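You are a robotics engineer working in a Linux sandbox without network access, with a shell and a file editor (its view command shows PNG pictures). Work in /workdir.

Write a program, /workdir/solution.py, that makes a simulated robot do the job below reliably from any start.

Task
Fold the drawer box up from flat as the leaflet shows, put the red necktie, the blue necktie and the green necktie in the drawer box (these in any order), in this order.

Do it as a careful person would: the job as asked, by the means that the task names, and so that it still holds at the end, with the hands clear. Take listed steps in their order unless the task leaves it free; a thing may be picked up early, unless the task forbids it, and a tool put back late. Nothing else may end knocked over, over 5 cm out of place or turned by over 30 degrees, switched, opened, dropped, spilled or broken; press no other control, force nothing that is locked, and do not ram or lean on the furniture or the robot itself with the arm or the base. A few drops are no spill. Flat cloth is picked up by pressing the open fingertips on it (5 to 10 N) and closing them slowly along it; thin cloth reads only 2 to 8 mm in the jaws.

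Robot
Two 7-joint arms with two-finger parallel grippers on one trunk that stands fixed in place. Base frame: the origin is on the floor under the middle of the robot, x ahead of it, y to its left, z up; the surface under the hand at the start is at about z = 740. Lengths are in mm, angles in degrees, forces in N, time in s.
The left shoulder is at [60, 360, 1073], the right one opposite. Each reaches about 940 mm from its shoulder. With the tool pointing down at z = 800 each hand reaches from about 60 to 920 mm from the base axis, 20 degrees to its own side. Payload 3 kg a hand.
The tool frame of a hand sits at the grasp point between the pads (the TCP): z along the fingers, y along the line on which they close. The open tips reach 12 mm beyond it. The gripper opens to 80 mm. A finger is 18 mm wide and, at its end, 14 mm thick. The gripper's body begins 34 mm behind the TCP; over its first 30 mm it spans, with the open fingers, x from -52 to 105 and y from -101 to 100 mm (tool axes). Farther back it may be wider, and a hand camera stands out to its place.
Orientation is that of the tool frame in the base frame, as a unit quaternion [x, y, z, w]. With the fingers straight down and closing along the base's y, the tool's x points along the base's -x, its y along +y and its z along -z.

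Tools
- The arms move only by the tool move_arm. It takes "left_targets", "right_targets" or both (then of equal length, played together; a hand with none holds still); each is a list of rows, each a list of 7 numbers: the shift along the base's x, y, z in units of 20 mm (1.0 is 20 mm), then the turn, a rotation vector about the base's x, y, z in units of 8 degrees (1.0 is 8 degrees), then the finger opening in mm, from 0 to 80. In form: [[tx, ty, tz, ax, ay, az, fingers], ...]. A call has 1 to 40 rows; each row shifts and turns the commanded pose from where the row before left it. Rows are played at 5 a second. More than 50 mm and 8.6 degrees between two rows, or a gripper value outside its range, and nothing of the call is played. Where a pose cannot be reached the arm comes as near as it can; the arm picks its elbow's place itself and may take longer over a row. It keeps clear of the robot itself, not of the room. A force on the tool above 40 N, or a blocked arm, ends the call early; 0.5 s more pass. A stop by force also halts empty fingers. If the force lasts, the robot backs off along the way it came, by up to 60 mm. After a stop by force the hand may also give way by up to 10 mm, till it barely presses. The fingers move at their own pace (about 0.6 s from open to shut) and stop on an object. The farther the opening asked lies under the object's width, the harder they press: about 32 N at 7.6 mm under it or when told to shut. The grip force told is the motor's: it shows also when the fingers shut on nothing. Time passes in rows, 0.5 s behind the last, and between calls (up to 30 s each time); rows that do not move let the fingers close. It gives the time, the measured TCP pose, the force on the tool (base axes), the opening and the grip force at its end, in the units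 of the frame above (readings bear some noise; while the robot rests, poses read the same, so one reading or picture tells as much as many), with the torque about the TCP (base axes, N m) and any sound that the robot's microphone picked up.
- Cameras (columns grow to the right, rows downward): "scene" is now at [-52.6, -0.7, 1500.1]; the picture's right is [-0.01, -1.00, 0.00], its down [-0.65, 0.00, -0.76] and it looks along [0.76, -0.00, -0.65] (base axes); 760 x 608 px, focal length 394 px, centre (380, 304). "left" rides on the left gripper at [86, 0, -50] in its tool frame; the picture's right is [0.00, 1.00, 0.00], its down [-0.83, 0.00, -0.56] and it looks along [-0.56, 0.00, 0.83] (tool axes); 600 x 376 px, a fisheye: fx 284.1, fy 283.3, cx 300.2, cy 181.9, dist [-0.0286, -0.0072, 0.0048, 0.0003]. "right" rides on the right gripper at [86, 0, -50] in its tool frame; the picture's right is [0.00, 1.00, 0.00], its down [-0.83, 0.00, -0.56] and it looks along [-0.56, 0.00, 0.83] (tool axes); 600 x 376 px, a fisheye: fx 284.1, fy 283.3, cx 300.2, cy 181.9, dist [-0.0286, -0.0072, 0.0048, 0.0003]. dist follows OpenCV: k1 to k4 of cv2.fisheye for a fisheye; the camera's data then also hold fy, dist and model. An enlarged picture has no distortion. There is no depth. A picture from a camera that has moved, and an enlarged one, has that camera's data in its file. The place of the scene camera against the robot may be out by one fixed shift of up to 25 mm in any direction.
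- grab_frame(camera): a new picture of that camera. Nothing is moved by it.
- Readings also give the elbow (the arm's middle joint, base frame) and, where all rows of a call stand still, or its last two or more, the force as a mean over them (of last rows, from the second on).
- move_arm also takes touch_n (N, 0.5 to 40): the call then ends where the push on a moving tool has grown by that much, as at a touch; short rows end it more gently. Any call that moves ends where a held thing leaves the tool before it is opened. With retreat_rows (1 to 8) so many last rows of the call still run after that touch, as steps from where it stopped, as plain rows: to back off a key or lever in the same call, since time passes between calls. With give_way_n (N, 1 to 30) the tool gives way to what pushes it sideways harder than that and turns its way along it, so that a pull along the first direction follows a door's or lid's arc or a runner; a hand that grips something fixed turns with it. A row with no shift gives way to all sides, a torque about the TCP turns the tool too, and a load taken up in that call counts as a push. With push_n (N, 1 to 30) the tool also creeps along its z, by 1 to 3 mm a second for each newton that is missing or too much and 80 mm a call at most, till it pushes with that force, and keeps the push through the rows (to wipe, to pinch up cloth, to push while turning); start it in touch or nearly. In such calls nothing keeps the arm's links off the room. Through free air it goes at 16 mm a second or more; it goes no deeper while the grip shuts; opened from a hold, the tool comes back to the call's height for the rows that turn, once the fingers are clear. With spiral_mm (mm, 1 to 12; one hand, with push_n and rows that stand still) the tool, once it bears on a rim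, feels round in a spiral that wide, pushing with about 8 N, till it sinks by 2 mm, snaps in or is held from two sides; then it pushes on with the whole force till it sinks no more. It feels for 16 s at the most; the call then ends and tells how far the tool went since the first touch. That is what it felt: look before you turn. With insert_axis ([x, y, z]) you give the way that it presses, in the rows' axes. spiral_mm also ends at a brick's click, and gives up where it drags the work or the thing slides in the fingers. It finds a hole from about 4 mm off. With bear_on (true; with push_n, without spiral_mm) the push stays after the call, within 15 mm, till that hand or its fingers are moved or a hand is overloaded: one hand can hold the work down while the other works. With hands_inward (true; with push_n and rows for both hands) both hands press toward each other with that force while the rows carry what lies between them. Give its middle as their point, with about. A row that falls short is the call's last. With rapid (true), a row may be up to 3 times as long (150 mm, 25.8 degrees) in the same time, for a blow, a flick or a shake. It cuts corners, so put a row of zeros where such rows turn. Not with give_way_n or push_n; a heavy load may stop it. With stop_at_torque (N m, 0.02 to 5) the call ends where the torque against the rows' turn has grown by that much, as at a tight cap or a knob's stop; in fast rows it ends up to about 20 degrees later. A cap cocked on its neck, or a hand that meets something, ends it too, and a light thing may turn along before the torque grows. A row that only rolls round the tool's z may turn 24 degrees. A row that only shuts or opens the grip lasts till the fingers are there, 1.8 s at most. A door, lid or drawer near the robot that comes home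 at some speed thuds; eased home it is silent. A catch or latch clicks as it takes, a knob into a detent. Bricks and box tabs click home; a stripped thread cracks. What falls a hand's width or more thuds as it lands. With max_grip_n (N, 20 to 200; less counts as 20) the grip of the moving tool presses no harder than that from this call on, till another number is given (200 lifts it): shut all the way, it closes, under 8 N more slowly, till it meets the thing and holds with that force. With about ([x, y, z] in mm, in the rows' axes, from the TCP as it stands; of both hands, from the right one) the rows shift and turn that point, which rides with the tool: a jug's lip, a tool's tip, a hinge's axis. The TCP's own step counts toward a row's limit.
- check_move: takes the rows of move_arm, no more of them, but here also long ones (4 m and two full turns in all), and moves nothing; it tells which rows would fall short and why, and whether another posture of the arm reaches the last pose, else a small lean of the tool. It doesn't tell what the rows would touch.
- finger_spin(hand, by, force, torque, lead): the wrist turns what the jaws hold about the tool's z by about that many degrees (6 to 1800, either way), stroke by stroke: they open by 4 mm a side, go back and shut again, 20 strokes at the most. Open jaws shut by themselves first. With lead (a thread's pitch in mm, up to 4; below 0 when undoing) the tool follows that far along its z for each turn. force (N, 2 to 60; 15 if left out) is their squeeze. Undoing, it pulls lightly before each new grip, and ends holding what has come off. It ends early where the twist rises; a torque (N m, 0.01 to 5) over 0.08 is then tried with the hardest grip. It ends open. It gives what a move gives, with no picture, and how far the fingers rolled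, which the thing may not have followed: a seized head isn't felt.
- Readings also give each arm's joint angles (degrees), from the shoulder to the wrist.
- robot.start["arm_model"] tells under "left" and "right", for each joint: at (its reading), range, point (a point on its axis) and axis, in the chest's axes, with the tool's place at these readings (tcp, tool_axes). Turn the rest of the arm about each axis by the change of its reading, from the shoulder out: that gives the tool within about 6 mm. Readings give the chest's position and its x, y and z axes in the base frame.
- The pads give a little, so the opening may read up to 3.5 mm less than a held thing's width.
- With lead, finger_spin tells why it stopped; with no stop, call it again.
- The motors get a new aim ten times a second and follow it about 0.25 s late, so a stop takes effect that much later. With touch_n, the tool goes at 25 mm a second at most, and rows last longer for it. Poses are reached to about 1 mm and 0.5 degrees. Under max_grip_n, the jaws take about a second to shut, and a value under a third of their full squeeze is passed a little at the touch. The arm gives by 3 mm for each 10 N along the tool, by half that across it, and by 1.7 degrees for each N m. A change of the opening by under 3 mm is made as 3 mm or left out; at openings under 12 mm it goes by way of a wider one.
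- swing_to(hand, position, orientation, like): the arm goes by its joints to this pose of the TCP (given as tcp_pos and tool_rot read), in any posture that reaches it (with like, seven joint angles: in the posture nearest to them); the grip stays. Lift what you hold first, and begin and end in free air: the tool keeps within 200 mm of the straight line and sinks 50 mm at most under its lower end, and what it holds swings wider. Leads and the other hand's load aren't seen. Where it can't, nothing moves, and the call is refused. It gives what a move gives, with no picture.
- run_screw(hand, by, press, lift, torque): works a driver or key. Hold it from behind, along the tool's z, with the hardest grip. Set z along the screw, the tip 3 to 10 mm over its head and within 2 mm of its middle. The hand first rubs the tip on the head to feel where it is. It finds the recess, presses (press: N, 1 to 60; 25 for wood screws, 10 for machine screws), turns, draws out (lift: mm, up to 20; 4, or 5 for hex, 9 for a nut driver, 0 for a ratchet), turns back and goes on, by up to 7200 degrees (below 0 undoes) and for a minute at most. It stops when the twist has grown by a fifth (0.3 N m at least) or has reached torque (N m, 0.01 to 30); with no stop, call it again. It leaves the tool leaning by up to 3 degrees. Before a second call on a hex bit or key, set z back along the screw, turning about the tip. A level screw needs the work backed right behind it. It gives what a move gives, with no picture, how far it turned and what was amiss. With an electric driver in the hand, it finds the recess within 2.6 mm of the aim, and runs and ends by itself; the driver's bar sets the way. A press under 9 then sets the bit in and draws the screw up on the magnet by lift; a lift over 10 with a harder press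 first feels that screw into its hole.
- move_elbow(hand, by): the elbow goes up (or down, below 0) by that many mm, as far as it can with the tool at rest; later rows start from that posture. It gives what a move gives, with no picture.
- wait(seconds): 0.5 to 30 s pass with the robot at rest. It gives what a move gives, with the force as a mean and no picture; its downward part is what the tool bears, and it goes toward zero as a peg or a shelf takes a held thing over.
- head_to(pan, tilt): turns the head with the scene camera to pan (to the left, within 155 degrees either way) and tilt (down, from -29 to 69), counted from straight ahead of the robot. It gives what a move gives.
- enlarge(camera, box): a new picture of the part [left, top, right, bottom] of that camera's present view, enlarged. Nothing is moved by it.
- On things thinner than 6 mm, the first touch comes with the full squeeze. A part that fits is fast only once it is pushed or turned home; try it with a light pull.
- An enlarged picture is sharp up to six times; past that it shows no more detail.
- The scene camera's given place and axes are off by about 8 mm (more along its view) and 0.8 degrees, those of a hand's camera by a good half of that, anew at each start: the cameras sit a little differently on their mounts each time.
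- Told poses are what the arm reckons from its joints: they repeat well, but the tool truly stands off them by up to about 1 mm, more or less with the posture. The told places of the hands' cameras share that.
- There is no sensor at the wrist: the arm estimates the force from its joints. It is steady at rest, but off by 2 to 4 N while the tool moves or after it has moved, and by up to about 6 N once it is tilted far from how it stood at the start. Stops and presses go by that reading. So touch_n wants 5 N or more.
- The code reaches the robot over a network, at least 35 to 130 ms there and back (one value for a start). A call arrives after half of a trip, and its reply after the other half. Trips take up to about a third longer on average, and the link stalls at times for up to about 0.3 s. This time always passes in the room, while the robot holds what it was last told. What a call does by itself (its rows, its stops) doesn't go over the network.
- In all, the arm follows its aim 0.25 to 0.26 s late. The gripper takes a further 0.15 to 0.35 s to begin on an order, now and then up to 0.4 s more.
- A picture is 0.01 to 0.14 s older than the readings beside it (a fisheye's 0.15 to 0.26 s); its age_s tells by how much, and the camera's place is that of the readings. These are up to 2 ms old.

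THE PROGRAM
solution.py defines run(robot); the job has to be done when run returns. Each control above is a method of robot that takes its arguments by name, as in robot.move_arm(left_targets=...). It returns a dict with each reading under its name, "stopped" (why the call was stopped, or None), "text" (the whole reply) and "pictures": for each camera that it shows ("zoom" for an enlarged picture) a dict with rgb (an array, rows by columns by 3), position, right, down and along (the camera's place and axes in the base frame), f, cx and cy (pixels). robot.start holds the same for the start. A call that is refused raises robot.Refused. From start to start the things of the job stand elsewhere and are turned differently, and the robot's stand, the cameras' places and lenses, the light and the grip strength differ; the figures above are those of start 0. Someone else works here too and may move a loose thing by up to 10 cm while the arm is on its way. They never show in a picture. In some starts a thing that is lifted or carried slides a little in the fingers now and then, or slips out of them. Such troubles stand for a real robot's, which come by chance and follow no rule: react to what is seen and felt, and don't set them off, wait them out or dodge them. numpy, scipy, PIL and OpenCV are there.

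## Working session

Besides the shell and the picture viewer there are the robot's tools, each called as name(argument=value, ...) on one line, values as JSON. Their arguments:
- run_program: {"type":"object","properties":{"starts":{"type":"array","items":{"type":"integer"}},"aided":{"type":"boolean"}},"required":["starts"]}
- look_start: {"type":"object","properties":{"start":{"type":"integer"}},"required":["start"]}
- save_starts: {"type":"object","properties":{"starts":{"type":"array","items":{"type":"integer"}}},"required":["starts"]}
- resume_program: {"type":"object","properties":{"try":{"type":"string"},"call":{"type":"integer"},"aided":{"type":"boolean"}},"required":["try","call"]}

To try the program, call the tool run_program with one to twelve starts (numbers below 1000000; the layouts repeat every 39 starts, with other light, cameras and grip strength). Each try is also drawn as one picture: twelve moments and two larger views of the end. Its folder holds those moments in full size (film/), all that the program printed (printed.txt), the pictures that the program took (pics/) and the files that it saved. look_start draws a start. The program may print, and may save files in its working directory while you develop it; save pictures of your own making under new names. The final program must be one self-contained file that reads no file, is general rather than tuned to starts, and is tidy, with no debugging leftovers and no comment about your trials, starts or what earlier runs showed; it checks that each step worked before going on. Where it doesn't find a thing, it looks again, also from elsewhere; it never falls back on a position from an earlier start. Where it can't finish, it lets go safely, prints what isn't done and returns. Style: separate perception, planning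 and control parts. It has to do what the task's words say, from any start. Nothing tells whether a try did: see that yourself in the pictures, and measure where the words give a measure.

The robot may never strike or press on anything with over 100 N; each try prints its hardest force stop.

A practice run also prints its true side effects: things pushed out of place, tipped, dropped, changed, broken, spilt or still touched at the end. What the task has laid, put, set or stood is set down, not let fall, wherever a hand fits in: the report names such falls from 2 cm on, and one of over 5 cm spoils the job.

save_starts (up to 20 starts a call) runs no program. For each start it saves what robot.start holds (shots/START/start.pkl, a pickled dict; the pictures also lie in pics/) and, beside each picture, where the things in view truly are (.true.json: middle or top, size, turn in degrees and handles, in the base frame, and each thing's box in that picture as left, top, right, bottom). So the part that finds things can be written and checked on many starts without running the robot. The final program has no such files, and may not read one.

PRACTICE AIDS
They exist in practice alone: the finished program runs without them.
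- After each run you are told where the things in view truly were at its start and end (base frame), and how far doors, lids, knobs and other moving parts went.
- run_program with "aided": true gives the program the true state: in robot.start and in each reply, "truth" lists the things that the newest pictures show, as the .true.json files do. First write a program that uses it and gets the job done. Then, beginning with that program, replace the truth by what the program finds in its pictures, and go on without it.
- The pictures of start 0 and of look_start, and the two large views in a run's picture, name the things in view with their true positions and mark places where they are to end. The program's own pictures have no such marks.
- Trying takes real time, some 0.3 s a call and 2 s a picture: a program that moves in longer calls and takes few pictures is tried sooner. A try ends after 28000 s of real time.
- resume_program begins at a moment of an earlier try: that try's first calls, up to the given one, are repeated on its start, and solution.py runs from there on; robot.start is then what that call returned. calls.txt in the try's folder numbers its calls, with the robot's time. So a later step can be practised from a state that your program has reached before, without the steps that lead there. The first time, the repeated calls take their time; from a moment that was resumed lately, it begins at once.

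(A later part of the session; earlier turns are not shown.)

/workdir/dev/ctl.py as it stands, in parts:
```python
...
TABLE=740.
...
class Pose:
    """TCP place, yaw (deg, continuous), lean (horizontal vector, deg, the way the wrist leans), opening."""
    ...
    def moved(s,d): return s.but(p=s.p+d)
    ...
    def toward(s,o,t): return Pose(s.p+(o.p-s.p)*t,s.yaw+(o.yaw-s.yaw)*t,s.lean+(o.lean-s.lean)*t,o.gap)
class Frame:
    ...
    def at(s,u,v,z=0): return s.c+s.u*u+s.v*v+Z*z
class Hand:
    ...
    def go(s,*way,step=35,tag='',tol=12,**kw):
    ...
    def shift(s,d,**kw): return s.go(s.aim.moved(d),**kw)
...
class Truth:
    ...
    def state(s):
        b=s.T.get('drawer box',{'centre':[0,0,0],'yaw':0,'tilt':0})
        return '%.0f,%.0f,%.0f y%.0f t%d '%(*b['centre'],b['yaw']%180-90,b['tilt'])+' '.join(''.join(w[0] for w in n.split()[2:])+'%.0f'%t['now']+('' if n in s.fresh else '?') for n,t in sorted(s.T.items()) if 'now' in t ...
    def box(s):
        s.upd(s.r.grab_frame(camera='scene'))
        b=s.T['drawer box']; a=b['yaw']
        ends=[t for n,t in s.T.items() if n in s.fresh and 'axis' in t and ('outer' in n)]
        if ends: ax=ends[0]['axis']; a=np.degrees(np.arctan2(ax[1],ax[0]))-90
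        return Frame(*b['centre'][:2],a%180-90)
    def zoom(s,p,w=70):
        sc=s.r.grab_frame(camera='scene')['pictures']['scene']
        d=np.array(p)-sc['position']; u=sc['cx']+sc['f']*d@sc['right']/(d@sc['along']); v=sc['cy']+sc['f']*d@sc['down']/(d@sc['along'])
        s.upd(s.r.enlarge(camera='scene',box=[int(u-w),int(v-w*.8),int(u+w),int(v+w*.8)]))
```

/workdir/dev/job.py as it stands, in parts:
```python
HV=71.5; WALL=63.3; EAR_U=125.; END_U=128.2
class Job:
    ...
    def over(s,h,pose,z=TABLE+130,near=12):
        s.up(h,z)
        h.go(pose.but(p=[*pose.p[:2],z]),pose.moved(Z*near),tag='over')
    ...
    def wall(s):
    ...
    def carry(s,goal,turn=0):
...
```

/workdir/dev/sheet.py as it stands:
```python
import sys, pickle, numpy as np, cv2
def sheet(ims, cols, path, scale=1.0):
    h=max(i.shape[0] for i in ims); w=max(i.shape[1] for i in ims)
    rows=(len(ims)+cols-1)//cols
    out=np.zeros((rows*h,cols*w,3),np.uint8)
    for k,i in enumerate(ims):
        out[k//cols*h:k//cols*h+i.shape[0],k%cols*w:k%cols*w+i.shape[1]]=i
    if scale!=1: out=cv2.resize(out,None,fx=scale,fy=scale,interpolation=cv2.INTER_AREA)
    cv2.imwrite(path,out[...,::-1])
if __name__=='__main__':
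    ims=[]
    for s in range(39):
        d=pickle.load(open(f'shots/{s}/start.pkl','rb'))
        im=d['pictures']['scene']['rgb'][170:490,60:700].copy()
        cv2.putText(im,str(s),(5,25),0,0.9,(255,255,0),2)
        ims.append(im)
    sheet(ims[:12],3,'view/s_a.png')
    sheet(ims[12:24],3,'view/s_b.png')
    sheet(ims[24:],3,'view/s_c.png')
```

```bash
cd /workdir && cat dev/tab.py dev/kin.py dev/top.py dev/mont.py; python dev/tab.py 2>/dev/null | head -60; ls runs
```

```text
import json,glob,pickle,numpy as np,cv2,sys
sys.path.insert(0,'dev')
from top import topview
from sheet import sheet
ims=[]
for s in range(39):
    T={}
    ties=[]
    for f in sorted(glob.glob(f'shots/{s}/pics/*.true.json')):
        for t in json.load(open(f))['things']:
            T[t['name']]=t
    b=T.get('drawer box'); bo=T.get('necktie board'); lf=T.get('drawer box leaflet')
    f=lambda t:'-' if t is None else f"({t['centre'][0]:.0f},{t['centre'][1]:.0f},{t['centre'][2]:.0f}) {(t['yaw']+180)%180-90:+.0f}"
    print(s,'box',f(b),b and b['size'],'board',f(bo),'leaf',f(lf))
    d=pickle.load(open(f'shots/{s}/start.pkl','rb'))
    im=topview(d['pictures']['scene'],x0=250,x1=1000,y0=-600,y1=900,res=3.5)
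    cv2.putText(im,str(s),(30,45),0,0.9,(255,0,0),2); ims.append(im)
sheet(ims[:20],4,'view/a.png'); sheet(ims[20:],4,'view/b.png')
import pickle,numpy as np,json,glob
from scipy.spatial.transform import Rotation as Rot
from scipy.optimize import least_squares
exec(open('/workdir/dev/ctl.py').read().split('class Hand')[0])
M=pickle.load(open('/workdir/shots/37/start.pkl','rb'))['arm_model']
def fk(h,q):
    m=M[h]; R=np.eye(3); t=np.zeros(3); pts=[]
    for i in range(7):
        p=np.array(m['point'][i]); a=np.array(m['axis'][i]); a=a/np.linalg.norm(a)
        pts.append(R@p+t)
        r=Rot.from_rotvec(a*np.radians(q[i]-m['at'][i])).as_matrix()
        t=t+R@(p-r@p); R=R@r
    return R@np.array(m['tcp'])+t+[0,0,1073],R@np.array(m['tool_axes']).T,np.array(pts)+[0,0,1073]
def ik(h,pose,q0=None):
    m=M[h]; lo,hi=np.array(m['range']).T; side=1 if h=='left' else -1
    az=np.degrees(np.arctan2(pose.p[1]-360*side,pose.p[0]-60))
    if q0 is None: q0=np.clip([-az*side,30,0,100,0,50,(pose.yaw-az)*side],lo+1,hi-1)
    Rt=pose.R.as_matrix()
    def f(q):
        p,R,_=fk(h,q); return np.r_[p-pose.p,Rot.from_matrix(R@Rt.T).as_rotvec()*300,(q-q0)*0.002]
    r=least_squares(f,q0,bounds=(lo,hi)); return r.x,np.linalg.norm(r.fun[:6])
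def layouts():
    out=[]
    for s in range(39):
        T={}
        for f in sorted(glob.glob(f'/workdir/shots/{s}/pics/*.true.json')):
            for t in json.load(open(f))['things']: T[t['name']]=t
        b=T['drawer box']; out.append((Frame(*b['centre'][:2],b['yaw']%180-90),T))
    return out
if __name__=='__main__':
    for d in (240,260,280,300,780,800,810,820,830,840):
        q,e=ik('right',Pose([60+d*cos(40),-360+d*sin(40),752],90)); print(d,q,round(e,1))
    for s,(b,T) in enumerate(layouts()):
        r=b.at(205,-82)[:2]-[60,-360]; l=b.at(-205,82)[:2]-[60,360]; l2=b.at(205,82)[:2]-[60,360]
        print(s,round(b.yaw),'R rf',round(np.hypot(*r)),'L lb',round(np.hypot(*l)),'L rb',round(np.hypot(*l2)),end=' | ' if s%2==0 else '\n')
import sys,pickle,numpy as np,cv2
def topview(P,x0=250,x1=1150,y0=-800,y1=900,res=1.5,z=740):
    xs=np.arange(x1,x0,-res); ys=np.arange(y1,y0,-res)
    X,Y=np.meshgrid(xs,ys,indexing='ij')
    d=np.stack([X,Y,np.full_like(X,z)],-1)-np.array(P['position'])
    w=d@np.array(P['along'])
    u=P['cx']+P['f']*(d@np.array(P['right']))/w; v=P['cy']+P['f']*(d@np.array(P['down']))/w
    im=cv2.remap(P['rgb'],u.astype('f4'),v.astype('f4'),cv2.INTER_CUBIC)
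    for x in range(300,x1,100):
        r=int((x1-x)/res); cv2.line(im,(0,r),(im.shape[1],r),(255,255,0),1); cv2.putText(im,str(x),(2,r-2),0,0.4,(255,255,0))
    for y in range(-700,y1,100):
        c=int((y1-y)/res); cv2.line(im,(c,0),(c,im.shape[0]),(255,255,0),1); cv2.putText(im,str(y),(c+2,12),0,0.4,(255,255,0))
    return im
if __name__=='__main__':
    d=pickle.load(open(f'shots/{sys.argv[1]}/start.pkl','rb'))
    cv2.imwrite('view/a.png',topview(d['pictures']['scene'])[...,::-1])
import sys,glob,cv2
sys.path.insert(0,'/workdir/dev')
from sheet import sheet
out,cols,scale=sys.argv[1],int(sys.argv[2]),float(sys.argv[3])
ims=[]
for f in sys.argv[4:]:
    im=cv2.imread(f)[...,::-1].copy()
    cv2.putText(im,f.split('/')[-1][:-4],(5,25),0,0.8,(255,255,0),2)
    ims.append(im)
sheet(ims,cols,out,scale)
0 box (639,278,741) +17 [256.0, 143.0, 3.0] board (628,-152,744) -23 leaf -
1 box (663,196,741) -17 [256.0, 143.0, 3.0] board (584,-202,744) -64 leaf (946,235,873) -1
2 box (693,310,741) -22 [256.0, 143.0, 3.0] board (673,-144,744) -51 leaf -
3 box (658,298,741) +13 [256.0, 143.0, 3.0] board (626,-145,744) +3 leaf -
4 box (707,253,741) -1 [256.0, 143.0, 3.0] board (703,-174,744) -57 leaf -
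5 box (698,373,741) -1 [256.0, 143.0, 3.0] board - leaf -
6 box (619,266,741) +1 [256.0, 143.0, 3.0] board (579,-194,744) +7 leaf -
7 box (603,176,741) +12 [256.0, 143.0, 3.0] board (548,-257,744) -89 leaf -
8 box (691,213,741) +12 [256.0, 143.0, 3.0] board (659,-279,744) +6 leaf -
9 box (724,208,741) -7 [256.0, 143.0, 3.0] board (655,-124,744) +3 leaf -
10 box (542,216,741) +5 [256.0, 143.0, 3.0] board (575,-233,744) +73 leaf -
11 box (706,303,741) -20 [256.0, 143.0, 3.0] board (679,-146,744) -74 leaf -
12 box (726,313,741) +19 [256.0, 143.0, 3.0] board (721,-120,744) -50 leaf -
13 box (604,362,741) +16 [256.0, 143.0, 3.0] board (570,-81,744) +10 leaf -
14 box (703,120,741) +1 [256.0, 143.0, 3.0] board (739,-314,744) +70 leaf -
15 box (704,213,741) +10 [256.0, 143.0, 3.0] board (644,-179,744) -54 leaf -
16 box (559,384,741) -2 [256.0, 143.0, 3.0] board (538,-90,744) -61 leaf -
17 box (623,260,741) -8 [256.0, 143.0, 3.0] board (603,-184,744) -41 leaf -
18 box (702,306,741) +15 [256.0, 143.0, 3.0] board (698,-161,744) -7 leaf -
19 box (681,227,741) +8 [256.0, 143.0, 3.0] board (577,-220,744) -69 leaf -
20 box (646,211,741) -9 [256.0, 143.0, 3.0] board (679,-246,744) +62 leaf -
21 box (543,206,741) +3 [256.0, 143.0, 3.0] board (561,-242,744) -75 leaf -
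22 box (550,138,741) -14 [256.0, 143.0, 3.0] board (555,-236,744) +12 leaf -
23 box (543,139,741) -32 [256.0, 143.0, 3.0] board (525,-235,744) +72 leaf (856,241,873) +6
24 box (708,341,741) -4 [256.0, 143.0, 3.0] board - leaf -
25 box (613,362,741) -3 [256.0, 143.0, 3.0] board (577,-104,744) +75 leaf -
26 box (669,128,741) -34 [256.0, 143.0, 3.0] board (635,-304,744) +16 leaf -
27 box (641,282,741) +16 [256.0, 143.0, 3.0] board (600,-100,744) +0 leaf -
28 box (589,200,741) -17 [256.0, 143.0, 3.0] board (585,-258,744) +61 leaf (895,257,873) +18
29 box (644,349,741) -35 [256.0, 143.0, 3.0] board (661,-92,744) +46 leaf -
30 box (657,259,741) -8 [256.0, 143.0, 3.0] board (639,-168,744) +38 leaf -
31 box (613,390,741) -3 [256.0, 143.0, 3.0] board (620,-98,744) +49 leaf -
32 box (594,266,741) -31 [256.0, 143.0, 3.0] board (536,-174,744) +59 leaf -
33 box (599,168,741) -8 [256.0, 143.0, 3.0] board (543,-273,744) -31 leaf -
34 box (655,303,741) -9 [256.0, 143.0, 3.0] board (660,-163,744) +87 leaf -
35 box (598,282,741) -34 [256.0, 143.0, 3.0] board (568,-166,744) +36 leaf -
36 box (714,327,741) +9 [256.0, 143.0, 3.0] board (708,-88,744) -79 leaf -
37 box (597,146,741) +3 [256.0, 143.0, 3.0] board (537,-230,744) +7 leaf (876,241,873) +13
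38 box (712,377,741) +16 [256.0, 143.0, 3.0] board - leaf -
003_start0
004_start0
005_start37
006_start37
007_start37
008_start37
009_start37
010_start37
011_start37
012_start37
013_start37
014_start37
015_start37
016_start37
017_start37
018_start37
019_start37
020_start37
021_start37
022_start37
023_start37
024_start37
025_start37
026_start37
```

View /workdir/start0/pics/000_scene.png

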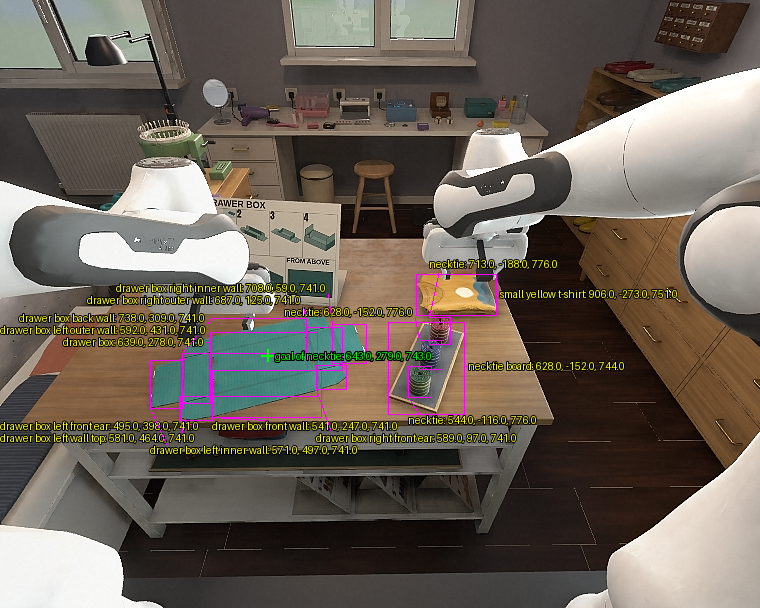

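```bash
cd /workdir && cat runs/026_start37/printed.txt | cut -c1-250 | tail -40; ls runs/004_start0/pics runs/019_start37/pics; python -c "
import json
for t in json.load(open('shots/37/pics/000_scene.true.json'))['things']: print(t)"
```

```text
[6] l press [597.3 145.3 755.4] e[ 0.3 -0.7  0. ] F[-3.3  2.5 11.3] g79.9 | 597,146,741 y3 t0   
[10] l drag [524.  187.1 755.3] e[ 4.  -2.9 -0.1] F[ 5.1 -1.7 12.4] g79.9 | 535,175,741 y-4 t0   
[10] l off [520.8 189.3 778.6] e[ 0.8 -0.7 -6.7] F[-1.3  0.2 -3.1] g79.9 | 534,176,741 y-4 t0   
[11] l up [520.3 189.2 800. ] e[-0.5 -0.1  0. ] F[-1.4  1.5 -2.3] g79.9 | 534,176,741 y-4 t0   
[12] l over [534.4 175.9 758. ] e[ 0.4 -0.1  0. ] F[-0.7 -0.2 -1.8] g79.9 | 534,176,741 y-4 t0   
[14] l press [534.3 175.6 755.3] e[ 0.3 -0.4 -2.7] F[-1.4  0.2  5.2] g79.9 | 534,176,741 y-4 t0   
[16] l press [534.3 175.6 755.3] e[ 0.3 -0.4  0. ] F[-3.1  0.8 10.4] g79.9 | 534,176,741 y-4 t0   
[17] l drag [523.4 186.7 755.4] e[ 3.4 -3.3  0.1] F[ 2.9 -4.3 12.6] g79.5 | 527,182,741 y-6 t0   
[18] l off [519.7 189.3 778.5] e[-0.3 -0.7 -6.9] F[-0.4 -1.1 -3.3] g79.9 | 526,182,741 y-6 t0   
[18] l up [519.2 190.4 799.5] e[-0.5  1.1 -0.5] F[-1.  -0.4 -1.7] g79.9 | 526,182,741 y-6 t0   
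[20] l over [525.9 182.5 758.2] e[-0.1  0.5  0.2] F[-0.7  0.1  0.3] g79.9 | 526,182,741 y-6 t0   
[21] l press [525.6 181.8 755.3] e[-0.4 -0.2 -2.7] F[-2.2  2.5  4.3] g79.9 | 526,182,741 y-6 t0   
[23] l press [525.6 181.8 755.2] e[-0.4 -0.2 -0.1] F[-4.7  3.3 11.5] g79.9 | 526,182,741 y-6 t0   
[24] l drag [522.  188.9 755.4] e[ 2.  -1.1  0.2] F[ 1.4 -4.1  7.8] g79.9 | 524,185,741 y-6 t0   
[25] l off [519.4 191.3 779.4] e[-0.6  1.3 -6. ] F[ 0.2 -1.  -2.4] g79.9 | 523,185,741 y-6 t0   
[26] l up [519.1 190.6 801. ] e[-0.3 -0.7  1. ] F[-1.  -2.4 -3.6] g79.9 | 523,185,741 y-6 t0   
[27] l over [523.1 184.  759.4] e[ 0.1 -1.   1.4] F[-1.7  1.4 -0.8] g79.9 | 523,185,741 y-6 t0   
[28] l press [523.2 184.2 755.3] e[ 0.2 -0.8 -2.7] F[-3.9  0.9  5.8] g79.9 | 523,185,741 y-6 t0   
[30] l press [523.2 184.2 755.2] e[ 0.2 -0.8 -0.1] F[-5.9  1.7 12.9] g79.9 | 524,185,741 y-6 t0   
[31] l drag [521.9 187.7 755.4] e[ 1.9 -2.3  0.2] F[-1.4 -2.3  8.4] g79.9 | 523,186,741 y-7 t0   
[32] l off [520.4 189.3 779.4] e[ 0.4 -0.7 -6. ] F[-1.   0.5 -3.5] g79.9 | 523,186,741 y-7 t0   
[32] l up [520.  189.  800.2] e[-0.4 -0.3  0.2] F[-0.7  0.  -2.9] g79.9 | 523,186,741 y-7 t0   
[34] l over [522.6 185.6 758.5] e[-0.4 -0.4  0.5] F[-1.9  2.4 -1.5] g79.9 | 523,186,741 y-7 t0   
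[35] l press [522.8 186.  755.4] e[-0.2  0.  -2.6] F[-3.2  1.1  5.4] g79.9 | 523,186,741 y-7 t0   
[37] l press [522.8 186.  755.4] e[-0.2  0.   0. ] F[-4.8  1.9 10.3] g79.9 | 523,186,741 y-7 t0   
[39] l drag [481.6 187.4 755.4] e[38.1 -2.6  0. ] F[-1.  -0.2  1.4] g79.9 | 486,188,741 y-5 t0  stopped in row 10 (left hand): the force on the tool passed its limit at 40 N (the reading 
Traceback (most recent call last):
  File "solution.py", line 144, in run
    J.drag(at_edge); J.wall(); J.carry(at_edge,180); J.wall(); J.carry(Frame(515,190,0))
    ~~~~~~^^^^^^^^^
  File "solution.py", line 112, in drag
    L.go(Pose([*goal.c[:2],z],goal.yaw,gap=80),step=6,push_n=11,tag='drag'); L.lift_off()
    ~~~~^^^^^^^^^^^^^^^^^^^^^^^^^^^^^^^^^^^^^^^^^^^^^^^^^^^^^^^^^^^^^^^^^^^
  File "solution.py", line 57, in go
    raise Stuck(r['stopped'])
<run_path>.Stuck: stopped in row 10 (left hand): the force on the tool passed its limit at 40 N (the readings are from after the stop); the commanded pose is now the measured one
runs/004_start0/pics:
000_left.json
000_left.png
000_right.json
000_right.png
000_scene.json
000_scene.png
004_zoom.json
004_zoom.png
005_zoom.json
005_zoom.png
007_zoom.json
007_zoom.png
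008_zoom.json
008_zoom.png
011_zoom.json
011_zoom.png
012_zoom.json
012_zoom.png
014_zoom.json
014_zoom.png
015_zoom.json
015_zoom.png
018_zoom.json
018_zoom.png
019_zoom.json
019_zoom.png

runs/019_start37/pics:
000_left.json
000_left.png
000_right.json
000_right.png
000_scene.json
000_scene.png
{'name': 'drawer box', 'centre': [597.0, 146.0, 741.0], 'size': [256.0, 143.0, 3.0], 'yaw': -87.0, 'tilt': 0, 'foot_top_z': [740.0, 743.0], 'box': [276, 286, 356, 328]}
{'name': 'necktie', 'centre': [628.0, -219.0, 776.0], 'size': [51.0, 51.0, 54.0], 'yaw': -173.0, 'tilt': 0, 'foot_top_z': [749.0, 803.0], 'box': [414, 272, 429, 294]}
{'name': 'drawer box inside', 'top': [601.0, 146.0, 743.0], 'size': [212.0, 116.0], 'yaw': -87.0}
{'name': 'necktie', 'centre': [537.0, -230.0, 776.0], 'size': [51.0, 51.0, 54.0], 'yaw': -103.0, 'tilt': 0, 'foot_top_z': [749.0, 803.0], 'box': [422, 292, 440, 314]}
{'name': 'necktie', 'centre': [446.0, -240.0, 776.0], 'size': [51.0, 51.0, 54.0], 'yaw': -33.0, 'tilt': 0, 'foot_top_z': [749.0, 803.0], 'box': [431, 314, 451, 337]}
{'name': 'necktie board', 'centre': [537.0, -230.0, 744.0], 'size': [120.0, 280.0, 9.0], 'yaw': 97.0, 'tilt': 0, 'foot_top_z': [740.0, 749.0], 'box': [401, 277, 463, 348]}
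{'name': 'drawer box leaflet', 'centre': [876.0, 241.0, 873.0], 'size': [420.0, 193.0, 265.0], 'yaw': -77.0, 'tilt': 0, 'foot_top_z': [740.0, 1005.0], 'box': [209, 175, 352, 283]}
{'name': 'drawer box left back ear', 'centre': [691.0, 308.0, 741.0], 'handles': [[685.0, 335.0, 741.0]], 'moves': 'turns', 'axis': [1.0, 0.05, 0.0], 'pivot': [694.0, 276.0, 741.0], 'now': 0.0, 'shut_open': [90.0, 0.0], 'box': [261, 282, 281, 296]}
{'name': 'drawer box back wall', 'centre': [700.0, 151.0, 741.0], 'moves': 'turns', 'axis': [0.05, -1.0, 0.0], 'pivot': [668.0, 149.0, 741.0], 'now': 0.0, 'shut_open': [90.0, 0.0], 'box': [280, 274, 351, 295]}
{'name': 'drawer box left outer wall', 'centre': [589.0, 306.0, 741.0], 'moves': 'turns', 'axis': [1.0, 0.05, 0.0], 'pivot': [591.0, 274.0, 741.0], 'now': 0.0, 'shut_open': [90.0, 0.0], 'box': [256, 295, 279, 331]}
{'name': 'drawer box left wall top', 'centre': [587.0, 340.0, 741.0], 'moves': 'turns', 'axis': [1.0, 0.05, 0.0], 'pivot': [587.0, 337.0, 741.0], 'now': 0.0, 'shut_open': [90.0, 0.0], 'box': [254, 297, 261, 330]}
{'name': 'drawer box right inner wall', 'centre': [608.0, -83.0, 741.0], 'handles': [[609.0, -106.0, 741.0]], 'moves': 'turns', 'axis': [-1.0, -0.05, 0.0], 'pivot': [606.0, -52.0, 741.0], 'now': 0.0, 'shut_open': [90.0, 0.0], 'box': [372, 283, 395, 314]}
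{'name': 'drawer box right front ear', 'centre': [503.0, -16.0, 741.0], 'handles': [[508.0, -43.0, 741.0]], 'moves': 'turns', 'axis': [-1.0, -0.05, 0.0], 'pivot': [499.0, 16.0, 741.0], 'now': 0.0, 'shut_open': [90.0, 0.0], 'box': [355, 316, 378, 333]}
{'name': 'drawer box left inner wall', 'centre': [586.0, 375.0, 741.0], 'handles': [[585.0, 398.0, 741.0]], 'moves': 'turns', 'axis': [1.0, 0.05, 0.0], 'pivot': [587.0, 344.0, 741.0], 'now': 0.0, 'shut_open': [90.0, 0.0], 'box': [234, 298, 259, 332]}
{'name': 'drawer box right wall top', 'centre': [606.0, -49.0, 741.0], 'moves': 'turns', 'axis': [-1.0, -0.05, 0.0], 'pivot': [606.0, -45.0, 741.0], 'now': 0.0, 'shut_open': [90.0, 0.0], 'box': [370, 284, 377, 314]}
{'name': 'drawer box left front ear', 'centre': [487.0, 298.0, 741.0], 'handles': [[490.0, 325.0, 741.0]], 'moves': 'turns', 'axis': [1.0, 0.05, 0.0], 'pivot': [487.0, 266.0, 741.0], 'now': 0.0, 'shut_open': [90.0, 0.0], 'box': [254, 328, 277, 345]}
```

```bash
cd /workdir && ls runs/026_start37; tail -3 runs/026_start37/calls.txt | cut -c1-400; grep -h -A3 "passed its limit" runs/02*/printed.txt | cut -c1-300 | head -20
cat > dev/m.py <<'EOF'
def run(robot):
    J=Job(robot,362,190); L=J.L
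    at_edge=Frame(J.edge+HV+10,J.yc,0)
    b=J.eye.box()
    # short press drag by position
    J.over(L,Pose(b.at(0,40,15.3),b.yaw,gap=80),z=TABLE+60,near=3)
    L.shift(-Z*6,step=3,tag='press')
    L.shift(np.array([-50,44,0]),step=6,tag='drag'); L.shift(Z*30,tag='off')
    b=J.eye.box()
    p=Pose(b.at(0,134.8+9+10,12.4),b.yaw,gap=80)
    J.over(L,p,z=TABLE+50,near=3); L.go(p.moved(-Z*.5),step=2,tag='down')
    q=Pose(at_edge.at(0,134.8+9,11.9),0,gap=80)
    for t in (.33,.66,1): L.go(p.moved(-Z*.5).toward(q,t),step=10,tag='push')
    L.shift(X*8+Z*30)
    J.eye.box(); print(J.eye.state())
    J.wall(); J.carry(at_edge,180); J.wall(); J.carry(Frame(515,190,0))
    J.eye.zoom(J.eye.box().c,110)
EOF
cat dev/ctl.py dev/job.py dev/m.py > solution.py
```

```text
calls.txt
film
film.png
pics
printed.txt
solution.py
31 35.4 s move_arm
32 37.0 s move_arm
33 39.4 s move_arm
[12.4] slide 20 15 l:[502.9 145.1 755.5] e[10.9 -1.5  0.2] F[-0.4 -0.5  0.8] g69.9 stopped in row 3 (left hand): the force on the tool passed its limit at 40 N (the readings
     box [529.0, 144.0, 741.0] -87.0 0 
[14.0] press l:[502.9 145.1 755.3] e[10.9 -1.5 -0.2] F[-7.3  3.8 19.4] g69.9 
     >> stops so far: 1, the hardest at 40 N
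[15.1] slide 20 4 l:[502.8 145.1 755.6] e[45.8 -2.4  0.3] F[ 0.3 -0.2 -1.5] g69.9 stopped in row 3 (left hand): the force on the tool passed its limit at 40 N (the readings
     box [528.0, 144.0, 741.0] -87.0 0 
[16.6] press l:[502.8 145.  755.5] e[45.8 -2.5 -0.1] F[-1.2  1.   4. ] g69.9 
     >> stops so far: 2, the hardest at 40 N
--
[90.3] near l:[560.4 235.6 755.5] e[-2.   1.  -2.5] F[0.1 1.4 1.2] g59.9 stopped in row 4 (left hand): the force on the tool passed its limit at 70 N (the readings
[92.5] bear l:[560.5 235.5 755.2] e[ 0.1 -0.1 -0.3] F[-7.4  3.3 19.7] g59.9 
[94.6] fold 80 r:[361.6  99.  794.7] e[-0.8  0.   0.1] F[-4.5 -1.6 -3.6] g59.9 
     box [457.0, 144.0, 746.0] -87.0 4 bw=3.5 fw=73.3 low=0.6 row=0.7
--
[111.6] fold 170 r:[428.1 102.4 780.7] e[-8.4 -0.5 13.8] F[-3.5 -5.2  7.6] g59.9 stopped in row 2 (right hand): the force on the tool passed its limit at 42 N (the reading
     box [473.0, 141.0, 741.0] -84.0 0 fw=138.4 lfe=-5.7 rfe=-5.7
[112.8] fold 180 r:[433.4 106.6 780.4] e[-4.1  3.7 22.6] F[-3.7 -1.9  6.6] g59.9 stopped in row 4 (right hand): the force on the tool passed its limit at 50 N (the reading
     box [479.0, 145.0, 741.0] -84.0 0 fw=138.3 lfe=-6.4 rfe=-6.4
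[114.2] back r:[436.7 107.4 780.4] e[94.8  9.5 -5. ] F[-2.4 -2.7  5.1] g59.9 stopped in row 5 (right hand): the force on the tool passed its limit at 42 N (the reading
     box [483.0, 146.0, 741.0] -84.0 0 fw=138.0 lfe=-5.0 rfe=-5.0
```

run_program(starts=[37], aided=true)

```text
start 37: the program ran to its end; ended at 117 s after 56 calls; force stops 0; side effects: none; picture: runs/027_start37/film.png
truly, at the start (base frame, mm): drawer box middle [597.0, 146.0, 741.0], turned -87.0 degrees; necktie middle [628.0, -219.0, 776.0], turned -173.0 degrees; drawer box inside top [601.0, 146.0, 743.0], turned -87.0 degrees; necktie middle [537.0, -230.0, 776.0], turned -103.0 degrees; necktie middle [446.0, -240.0, 776.0], turned -33.0 degrees; necktie board middle [537.0, -230.0, 744.0], turned 97.0 degrees; drawer box leaflet middle [876.0, 241.0, 873.0], turned -77.0 degrees; drawer box left back ear middle [691.0, 308.0, 741.0], turned to 0.0 degrees (shut 90.0, open 0.0); drawer box back wall middle [700.0, 151.0, 741.0], turned to 0.0 degrees (shut 90.0, open 0.0); drawer box left outer wall middle [589.0, 306.0, 741.0], turned to 0.0 degrees (shut 90.0, open 0.0); drawer box left wall top middle [587.0, 340.0, 741.0], turned to 0.0 degrees (shut 90.0, open 0.0); drawer box right inner wall middle [608.0, -83.0, 741.0], turned to 0.0 degrees (shut 90.0, open 0.0); drawer box right front ear middle [503.0, -16.0, 741.0], turned to 0.0 degrees (shut 90.0, open 0.0); drawer box left inner wall middle [586.0, 375.0, 741.0], turned to 0.0 degrees (shut 90.0, open 0.0); drawer box right wall top middle [606.0, -49.0, 741.0], turned to 0.0 degrees (shut 90.0, open 0.0); drawer box left front ear middle [487.0, 298.0, 741.0], turned to 0.0 degrees (shut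 90.0, open 0.0)
truly, at the end (base frame, mm): drawer box middle [516.0, 190.0, 741.0], turned 90.0 degrees; necktie middle [628.0, -219.0, 776.0], turned -173.0 degrees; drawer box inside top [512.0, 190.0, 743.0], turned 90.0 degrees; necktie middle [537.0, -230.0, 776.0], turned -103.0 degrees; necktie middle [446.0, -240.0, 776.0], turned -33.0 degrees; drawer box back wall middle [437.0, 190.0, 772.0], turned to 77.2 degrees (shut 90.0, open 0.0); drawer box front wall middle [594.0, 190.0, 772.0], turned to 76.8 degrees (shut 90.0, open 0.0); drawer box left back ear middle [437.0, 33.0, 771.0], turned to -0.0 degrees (shut 90.0, open 0.0); drawer box right back ear middle [438.0, 348.0, 771.0], turned to -0.0 degrees (shut 90.0, open 0.0); drawer box left outer wall middle [516.0, 30.0, 742.0], turned to 0.0 degrees (shut 90.0, open 0.0); drawer box right outer wall middle [516.0, 350.0, 742.0], turned to 0.0 degrees (shut 90.0, open 0.0); drawer box left front ear middle [594.0, 33.0, 771.0], turned to -0.0 degrees (shut 90.0, open 0.0); drawer box right front ear middle [594.0, 348.0, 771.0], turned to -0.0 degrees (shut 90.0, open 0.0); drawer box left wall top middle [516.0, -4.0, 742.0], turned to -0.0 degrees (shut 90.0, open 0.0); drawer box right wall top middle [516.0, 385.0, 742.0], turned to -0.0 degrees (shut 90.0, open 0.0); drawer box left inner wall middle [516.0, -39.0, 742.0], turned to 0.0 degrees (shut 90.0, open 0.0)
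truly, parts that move: drawer box left back ear turns from 90 (shut) to 0 (open) degrees: 0 at the start, 0 to 0 on the way, -0 at the end; drawer box back wall turns from 90 (shut) to 0 (open) degrees: 0 at the start, 0 to 131 on the way, 77.2 at the end; drawer box left outer wall turns from 90 (shut) to 0 (open) degrees: 0 at the start, 0 to 0.1 on the way, 0 at the end; drawer box left wall top turns from 90 (shut) to 0 (open) degrees: 0 at the start, 0 to 0 on the way, -0 at the end; drawer box right inner wall turns from 90 (shut) to 0 (open) degrees: 0 at the start, 0 to 0 on the way, 0 at the end; drawer box right front ear turns from 90 (shut) to 0 (open) degrees: 0 at the start, 0 to 0 on the way, -0 at the end; drawer box left inner wall turns from 90 (shut) to 0 (open) degrees: 0 at the start, 0 to 0 on the way, 0 at the end; drawer box right wall top turns from 90 (shut) to 0 (open) degrees: 0 at the start, 0 to 0 on the way, -0 at the end
] g40.0 | 446,179,741 y1 t0 fw78  
[54] r away [333.3 -99.7 940.9] e[-0.8  0.3  0.4] F[-0.1  0.2  0.9] g40.0 | 446,179,741 y1 t0 fw78  
[54] l off [452.2 251.2 777.2] e[-2.   1.2 -8.9] F[ 0.2  1.4 -2.1] g79.9 | 445,179,741 y1 t0 fw78  
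[56] l up [452.  250.9 870.6] e[-0.2 -0.3  0.6] F[-0.2  0.3 -1.6] g79.9 | 445,179,741 y1 t0 fw78  
[59] l over [369.4 177.8 798.1] e[0.4 0.3 0.8] F[-0.9  0.  -0.4] g40.0 | 445,179,741 y1 t0 fw78  
[61] l jaws 0 [369.7 177.6 799.1] e[0.7 0.1 1.8] F[-0.7  0.9  1.9] g2.6 | 447,179,741 y1 t0 fw85  
[68] l carry [520.1 190.9 799. ] e[0.6 0.9 1.7] F[-0.4  0.6  2.1] g2.6 | 443,191,742 y0 t0 fw84  
[70] l jaws 40 [519.9 191.1 799. ] e[0.4 1.1 1.7] F[-1.3 -0.4 -1.2] g40.3 | 443,191,741 y0 t0 fw78  
[71] l up [519.5 190.8 870.2] e[-0.   0.8  0.2] F[-0.3 -0.3 -2. ] g40.3 | 443,191,741 y0 t0 fw78  
[75] l over [455.5 261.7 759.1] e[ 0.8  0.7 -0.1] F[-0.8  0.  -0.9] g79.9 | 443,191,741 y0 t0 fw78  
[77] l press [454.7 261.8 756.3] e[ 0.   0.8 -2.9] F[0.3 0.7 6.4] g79.9 | 443,191,741 y0 t0 fw78  
[78] l press [454.7 261.8 756.1] e[ 0.4  0.8 -0.3] F[-4.6  2.2 20.6] g79.9 | 443,191,741 y0 t0 fw78  
[81] r front [281.6 111.4 726.1] e[-1.1  0.4 -0. ] F[-0.3 -1.3 -0.5] g40.0 | 443,191,741 y0 t0 fw78  
[82] r under [303.2 111.9 726.4] e[-1.5  0.9  0.3] F[-0.2 -0.2 -1.9] g40.0 | 443,191,741 y0 t0 fw78  
[85] r raise [317.5 110.9 778.4] e[-1.3 -0.1 -0.9] F[ 0.6 -2.7 -8.2] g40.0 | 444,191,742 y0 t0 bw42 fw78  
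[90] r fold [393.1 113.5 783.6] e[-1.2  2.5  4.1] F[-1.  -0.8  6.7] g40.3 | 446,190,741 y1 t0 bw131 fw78  
[102] r back [332.7 111.3 790.7] e[-1.4  0.3  0.2] F[-1.3  0.9 -2.2] g40.0 | 446,190,741 y1 t0 bw77 fw78  
[105] r away [331.8 -88.9 941. ] e[-2.3  0.1  0.5] F[ 0.3 -1.5 -0.8] g40.0 | 446,190,741 y1 t0 bw77 fw78  
[106] l off [453.  262.1 777.1] e[-1.2  1.1 -9.1] F[-0.5  1.4 -1.1] g79.9 | 446,190,741 y1 t0 bw77 fw78  
[107] l up [452.9 262.1 869.8] e[-0.1  0.  -0.2] F[-0.5 -0.8 -2.8] g79.9 | 446,190,741 y1 t0 bw77 fw78  
[110] l over [370.3 188.2 797.5] e[ 0.3 -0.3  0.2] F[-0.9 -0.1  0.1] g40.0 | 446,190,741 y1 t0 bw77 fw78  
[112] l jaws 0 [370.2 188.5 798.2] e[0.2 0.  0.9] F[0.5 0.8 2.5] g3.0 | 447,190,741 y1 t0 bw85 fw77  
[114] l carry [439.5 190.  797.5] e[0.5 0.  0.2] F[-3.   0.   1.4] g3.0 | 515,190,742 y0 t0 bw85 fw77  
[116] l jaws 40 [439.6 190.2 797.6] e[0.6 0.2 0.3] F[-2.5  0.8 -0.2] g40.0 | 516,190,741 y0 t0 bw77 fw77  
[117] l up [438.8 190.3 869.9] e[-0.2  0.3 -0.1] F[-0.3  1.5 -3.6] g40.0 | 516,190,741 y0 t0 bw77 fw77
```

```bash
cd /workdir && head -26 runs/027_start37/printed.txt | cut -c1-200; tail -4 runs/027_start37/calls.txt; ls runs/027_start37/pics | tail -4
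```

```text
[3] l over [637.1 148.4 758.8] e[0.1 0.4 0.5] F[-1.3 -0.9  0.1] g79.9 | 597,146,741 y3 t0   
[4] l press [637.  148.  755.4] e[0.  0.  3.1] F[-1.4  0.7  3.8] g79.9 | 597,146,741 y3 t0   
[7] l drag [586.9 192.1 755.4] e[-0.1  0.1  3.1] F[ 0.5 -1.7  4. ] g79.9 | 565,169,741 y3 t0   
[8] l off [585.6 192.9 782.1] e[-1.4  0.9 -0.2] F[ 0.7  0.3 -4. ] g79.9 | 565,169,741 y3 t0   
[8] l up [586.6 192.7 790.3] e[-0.4  0.7  0.3] F[ 0.1  1.7 -2.9] g79.9 | 565,169,741 y3 t0   
[10] l over [718.2 178.8 756.1] e[-0.3  0.6  0.7] F[-0.9 -0.3 -1.4] g79.9 | 565,169,741 y3 t0   
[11] l down [718.2 178.5 752.7] e[-0.3  0.3  0.8] F[-3.1  0.1  1.4] g79.9 | 565,169,741 y3 t0   
[13] l push [674.2 183.4 752.8] e[-1.   1.3  0.9] F[ 0.8 -0.4 -1.9] g79.9 | 531,172,742 y3 t0   
[14] l push [630.8 187.3 752.6] e[-1.1  1.3  0.7] F[ 0.5 -0.9 -1.3] g79.9 | 488,177,742 y1 t0   
[16] l push [586.3 191.2 752.6] e[-1.   1.2  0.7] F[-0.2  0.3 -1.7] g79.9 | 443,180,742 y0 t0   
[16] l  [594.6 191.5 781.8] e[-0.7  1.5 -0.1] F[-1.3  0.4 -1.9] g79.9 | 443,180,742 y0 t0   
443,180,742 y0 t0 
[18] l up [594.4 191.4 870.7] e[-0.9  1.4  0.7] F[ 0.  -1.  -2.7] g79.9 | 443,180,742 y0 t0   
[20] l over [453.9 251.5 759.2] e[-0.8  1.5  0. ] F[-2.7  1.7 -1.6] g79.9 | 443,180,742 y0 t0   
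[22] l press [454.2 251.  756.3] e[-0.5  1.  -2.9] F[-2.6  1.   6.8] g79.9 | 443,180,741 y0 t0   
[23] l press [454.1 251.  756.1] e[-0.2  1.  -0.2] F[-5.1  2.3 20.2] g79.9 | 443,180,741 y0 t0   
[30] r front [281.7 100.9 726. ] e[-1.   0.9 -0.1] F[-0.6  1.2 -1.2] g40.0 | 443,180,741 y0 t0   
[32] r under [303.9 100.1 725.8] e[-0.8  0.1 -0.3] F[-2.9 -2.5 -0.3] g40.0 | 443,180,741 y0 t0   
[34] r raise [318.2  99.9 777.8] e[-0.6 -0.1 -1.5] F[-1.  -4.4 -5.4] g39.6 | 443,180,742 y0 t0 fw43  
[39] r fold [393.2 101.5 782.7] e[-1.1  1.5  3.2] F[-4.  -1.3  3.5] g40.0 | 446,179,741 y1 t0 fw132  
[51] r back [333.   99.9 790.3] e[-1.1 -0.1 -0.2] F[ 0.1 -2.7 -0.1] g40.0 | 446,179,741 y1 t0 fw78  
[54] r away [333.3 -99.7 940.9] e[-0.8  0.3  0.4] F[-0.1  0.2  0.9] g40.0 | 446,179,741 y1 t0 fw78  
[54] l off [452.2 251.2 777.2] e[-2.   1.2 -8.9] F[ 0.2  1.4 -2.1] g79.9 | 445,179,741 y1 t0 fw78  
[56] l up [452.  250.9 870.6] e[-0.2 -0.3  0.6] F[-0.2  0.3 -1.6] g79.9 | 445,179,741 y1 t0 fw78  
[59] l over [369.4 177.8 798.1] e[0.4 0.3 0.8] F[-0.9  0.  -0.4] g40.0 | 445,179,741 y1 t0 fw78  
[61] l jaws 0 [369.7 177.6 799.1] e[0.7 0.1 1.8] F[-0.7  0.9  1.9] g2.6 | 447,179,741 y1 t0 fw85  
53 116.9 s move_arm
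54 117.0 s grab_frame
55 117.0 s grab_frame
56 117.1 s enlarge
070_scene.json
070_scene.png
071_zoom.json
071_zoom.png
```

View /workdir/runs/027_start37/film.png

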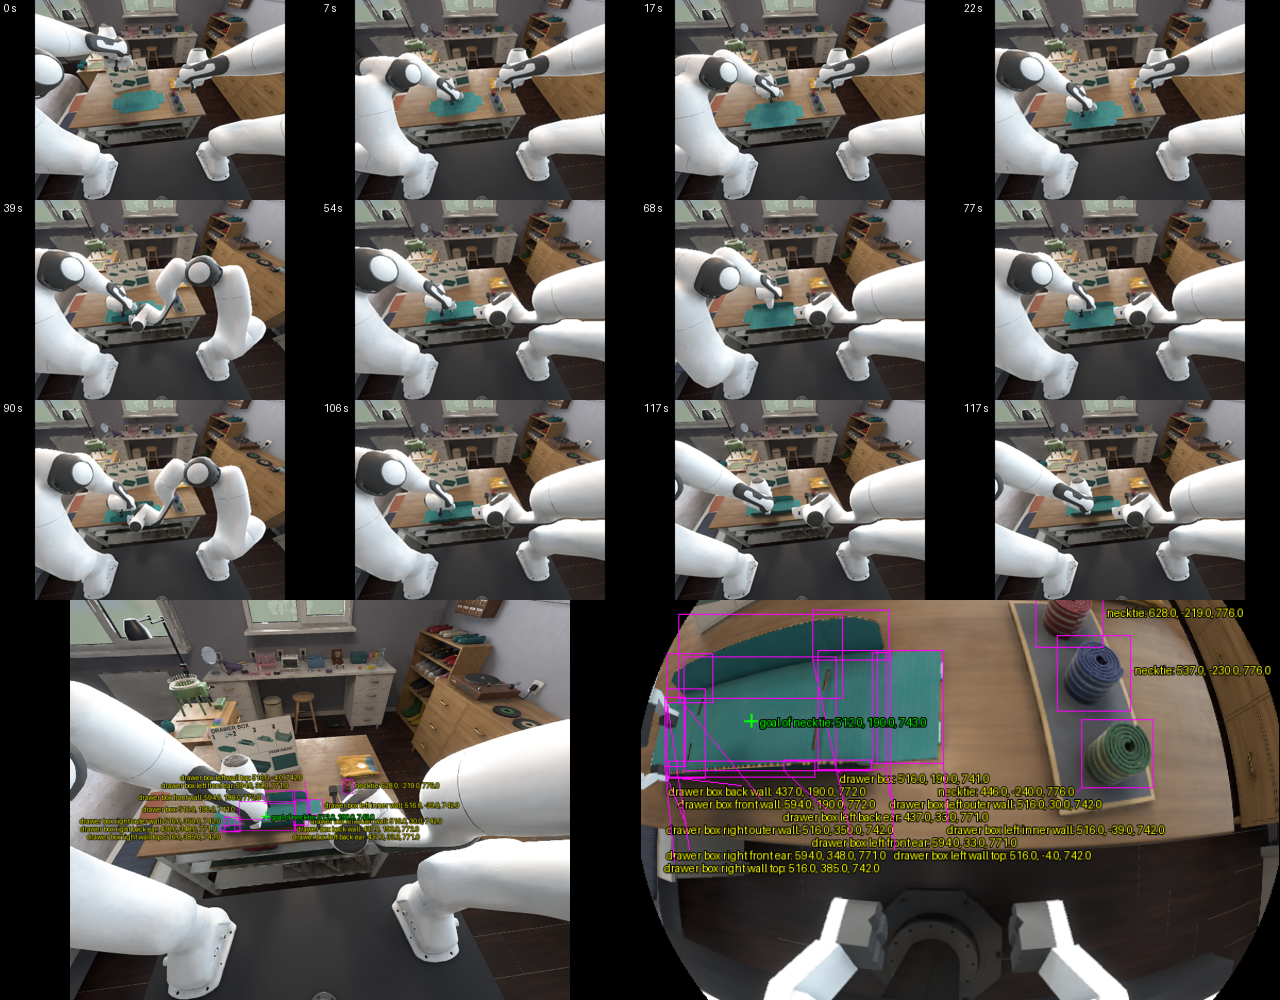

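```bash
cd /workdir && for r in 005 006 007 008 009 010 011 012 013 014 015 016; do echo "== $r"; grep -v '^ *$' runs/${r}_start37/printed.txt | cut -c1-60 | awk '{print $2,$3}' | head -40 | tr '\n' ';' | cut -c1-420; echo; done
```

```text
== 005
146. 740.];'centre', 'size',;1. -0.;1. 0.1;0. -0.;above l:[488.1;'text', 'time_s',;near l:[488.3;touch l:[488.3;8.1 ;[488.3, 201.1,;[0.689, 0.724,;[-0.2, -0.2,;[0.06, -0.11,;79.9 ;0.0 ;angles: [12.6,;[257.1, 309.0,;[601.8, 61.4,;[0.707, -0.673,;[-0.8, -2.4,;[0.23, 0.18,;0.0 ;18.2 ;angles: [14.8,;[334.9, -254.0,;joints allow;position: [-0.1,;axes: [[1.0,;pan, tilt:;in row;zero l:[488.4;press l:[488.3;zero l:[488.3;tou

== 006
above l:[491.3;near l:[492.;touch l:[491.7;press l:[491.7;press l:[491.6;press l:[491.6;touch l:[491.;up l:[491.5;in l:[493.7;in l:[495.;in l:[496.4;in l:[498.3;in l:[499.3;[597.0, 146.0,;arc5 l:[499.9;[598.0, 146.0,;arc10 l:[499.9;[598.0, 146.0,;arc20 l:[503.5;[598.0, 146.0,;arc30 l:[508.4;[598.0, 146.0,;arc40 l:[514.3;[598.0, 146.0,;arc50 l:[521.6;[598.0, 146.0,;arc60 l:[535.5;[598.0, 146.0,;arc80 l:[553.;[598.0, 1

== 007
above l:[491.1;near l:[491.8;l:[491.4 210.6;bear l:[491.3;with: 10;[0.24, 0.18,;0.0 ;18.7 ;angles: [23.7,;[322.0, -221.0,;joints allow;position: [-0.3,;axes: [[1.0,;pan, tilt:;touch l:[491.2;up l:[491.9;in l:[494.4;in l:[497.1;in l:[499.3;[597.0, 146.0,;arc5 l:[499.9;[598.0, 146.0,;arc10 l:[500.8;[598.0, 146.0,;arc20 l:[503.9;[598.0, 146.0,;

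== 008
above l:[491.1;near l:[491.5;l:[491.5 206.2;bear l:[491.5;1. 0.1;0.1 -1.;0. -1.;touch l:[491.2;up l:[491.1;in l:[493.6;in l:[497.3;in l:[499.8;[598.0, 146.0,;arc5 l:[500.4;[598.0, 146.0,;arc10 l:[501.8;[598.0, 146.0,;arc20 l:[504.2;[598.0, 146.0,;

== 009
l:[559.6 80.1;camleft R;'text', 'right;l:[560.5 82.7;tilt: [-6.5,;l:[560.1 80.6;l:[560.1 80.5;camleft R;l:[565.5 100.6;tilt: [-6.5,;so far:;in row;l:[564.9 99.1;l:[564.9 99.2;camleft R;l:[564.9 99.1;tilt: [-6.5,;so far:;l:[564.9 98.8;l:[564.9 99.1;camleft R;l:[567.2 105.7;tilt: [-6.5,;so far:;l:[564.9 99.2;l:[564.9 99.6;camfront R;l:[568.8 120.2;tilt: [-6.5,;so far:;in row;l:[569.1 120.6;l:[569.3 120.4;camfront R;l:[

== 010
above l:[492.6;near l:[492.7;l:[492.7 195.;bear l:[492.4;touch l:[492.3;up l:[492.3;in l:[494.9;in l:[498.2;in l:[500.2;[597.0, 146.0,;arc5 l:[501.3;[598.0, 146.0,;arc10 l:[501.6;[598.0, 146.0,;arc20 l:[504.7;[598.0, 146.0,;

== 011
in l:[493.9;[597.0, 146.0,;in l:[496.6;[597.0, 146.0,;in l:[497.8;[597.0, 146.0,;in l:[500.3;[598.0, 146.0,;in l:[501.3;[598.0, 146.0,;in l:[502.6;[599.0, 146.0,;up l:[503.8;[600.0, 146.0,;up l:[503.9;[600.0, 146.0,;up l:[506.5;[601.0, 146.0,;up l:[507.3;[601.0, 146.0,;up l:[508.1;[601.0, 146.0,;

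== 012
above l:[444.2;near l:[444.5;bear l:[443.7;touch l:[444.;0.1 -0.1];in l:[448.1;[598.0, 147.0,;in l:[450.4;[598.0, 147.0,;in l:[452.1;[598.0, 147.0,;in l:[452.9;[598.0, 147.0,;up l:[453.5;[599.0, 147.0,;up l:[453.5;[599.0, 147.0,;up l:[454.1;[599.0, 147.0,;up l:[454.4;[599.0, 148.0,;arc20 l:[459.4;[600.0, 148.0,;arc30 l:[465.;[600.0, 148.0,;arc40 l:[470.8;[600.0, 148.0,;arc50 l:[478.7;[600.0, 148.0,;

== 013
turn l:[;above l:[445.;near l:[445.3;bear l:[444.9;touch l:[445.1;edge l:[446.;[598.0, 147.0,; ;load l:[446.;[598.0, 147.0,;arc40 l:[447.3;[598.0, 147.0,;

== 014
turn l:[;above l:[444.1;near l:[444.3;bear l:[443.8;touch l:[444.1;edge l:[452.6;[598.0, 147.0,; ;load l:[453.3;[599.0, 147.0,;arc40 l:[471.3;[599.0, 147.0,;

== 015
in l:[453.;[598.0, 147.0,;in l:[454.2;[599.0, 147.0,;in l:[455.4;[600.0, 147.0,;up l:[456.2;[601.0, 147.0,;up l:[457.5;[602.0, 148.0,;up l:[463.1;[602.0, 148.0,;

== 016
above l:[498.7;press l:[498.9;140.9 753.7];squeeze l:[500.2;[598.0, 146.0,; ;0. 0.1];roll3 l:[503.5;stops so;[602.0, 145.0,;[0.09, -1.03,;roll9 l:[506.5;[606.0, 145.0,;[0.04, -0.32,;open l:[506.8;stops so;[610.0, 145.0,;l:[506.2 140.2;stops so;[610.0, 145.0,;
```

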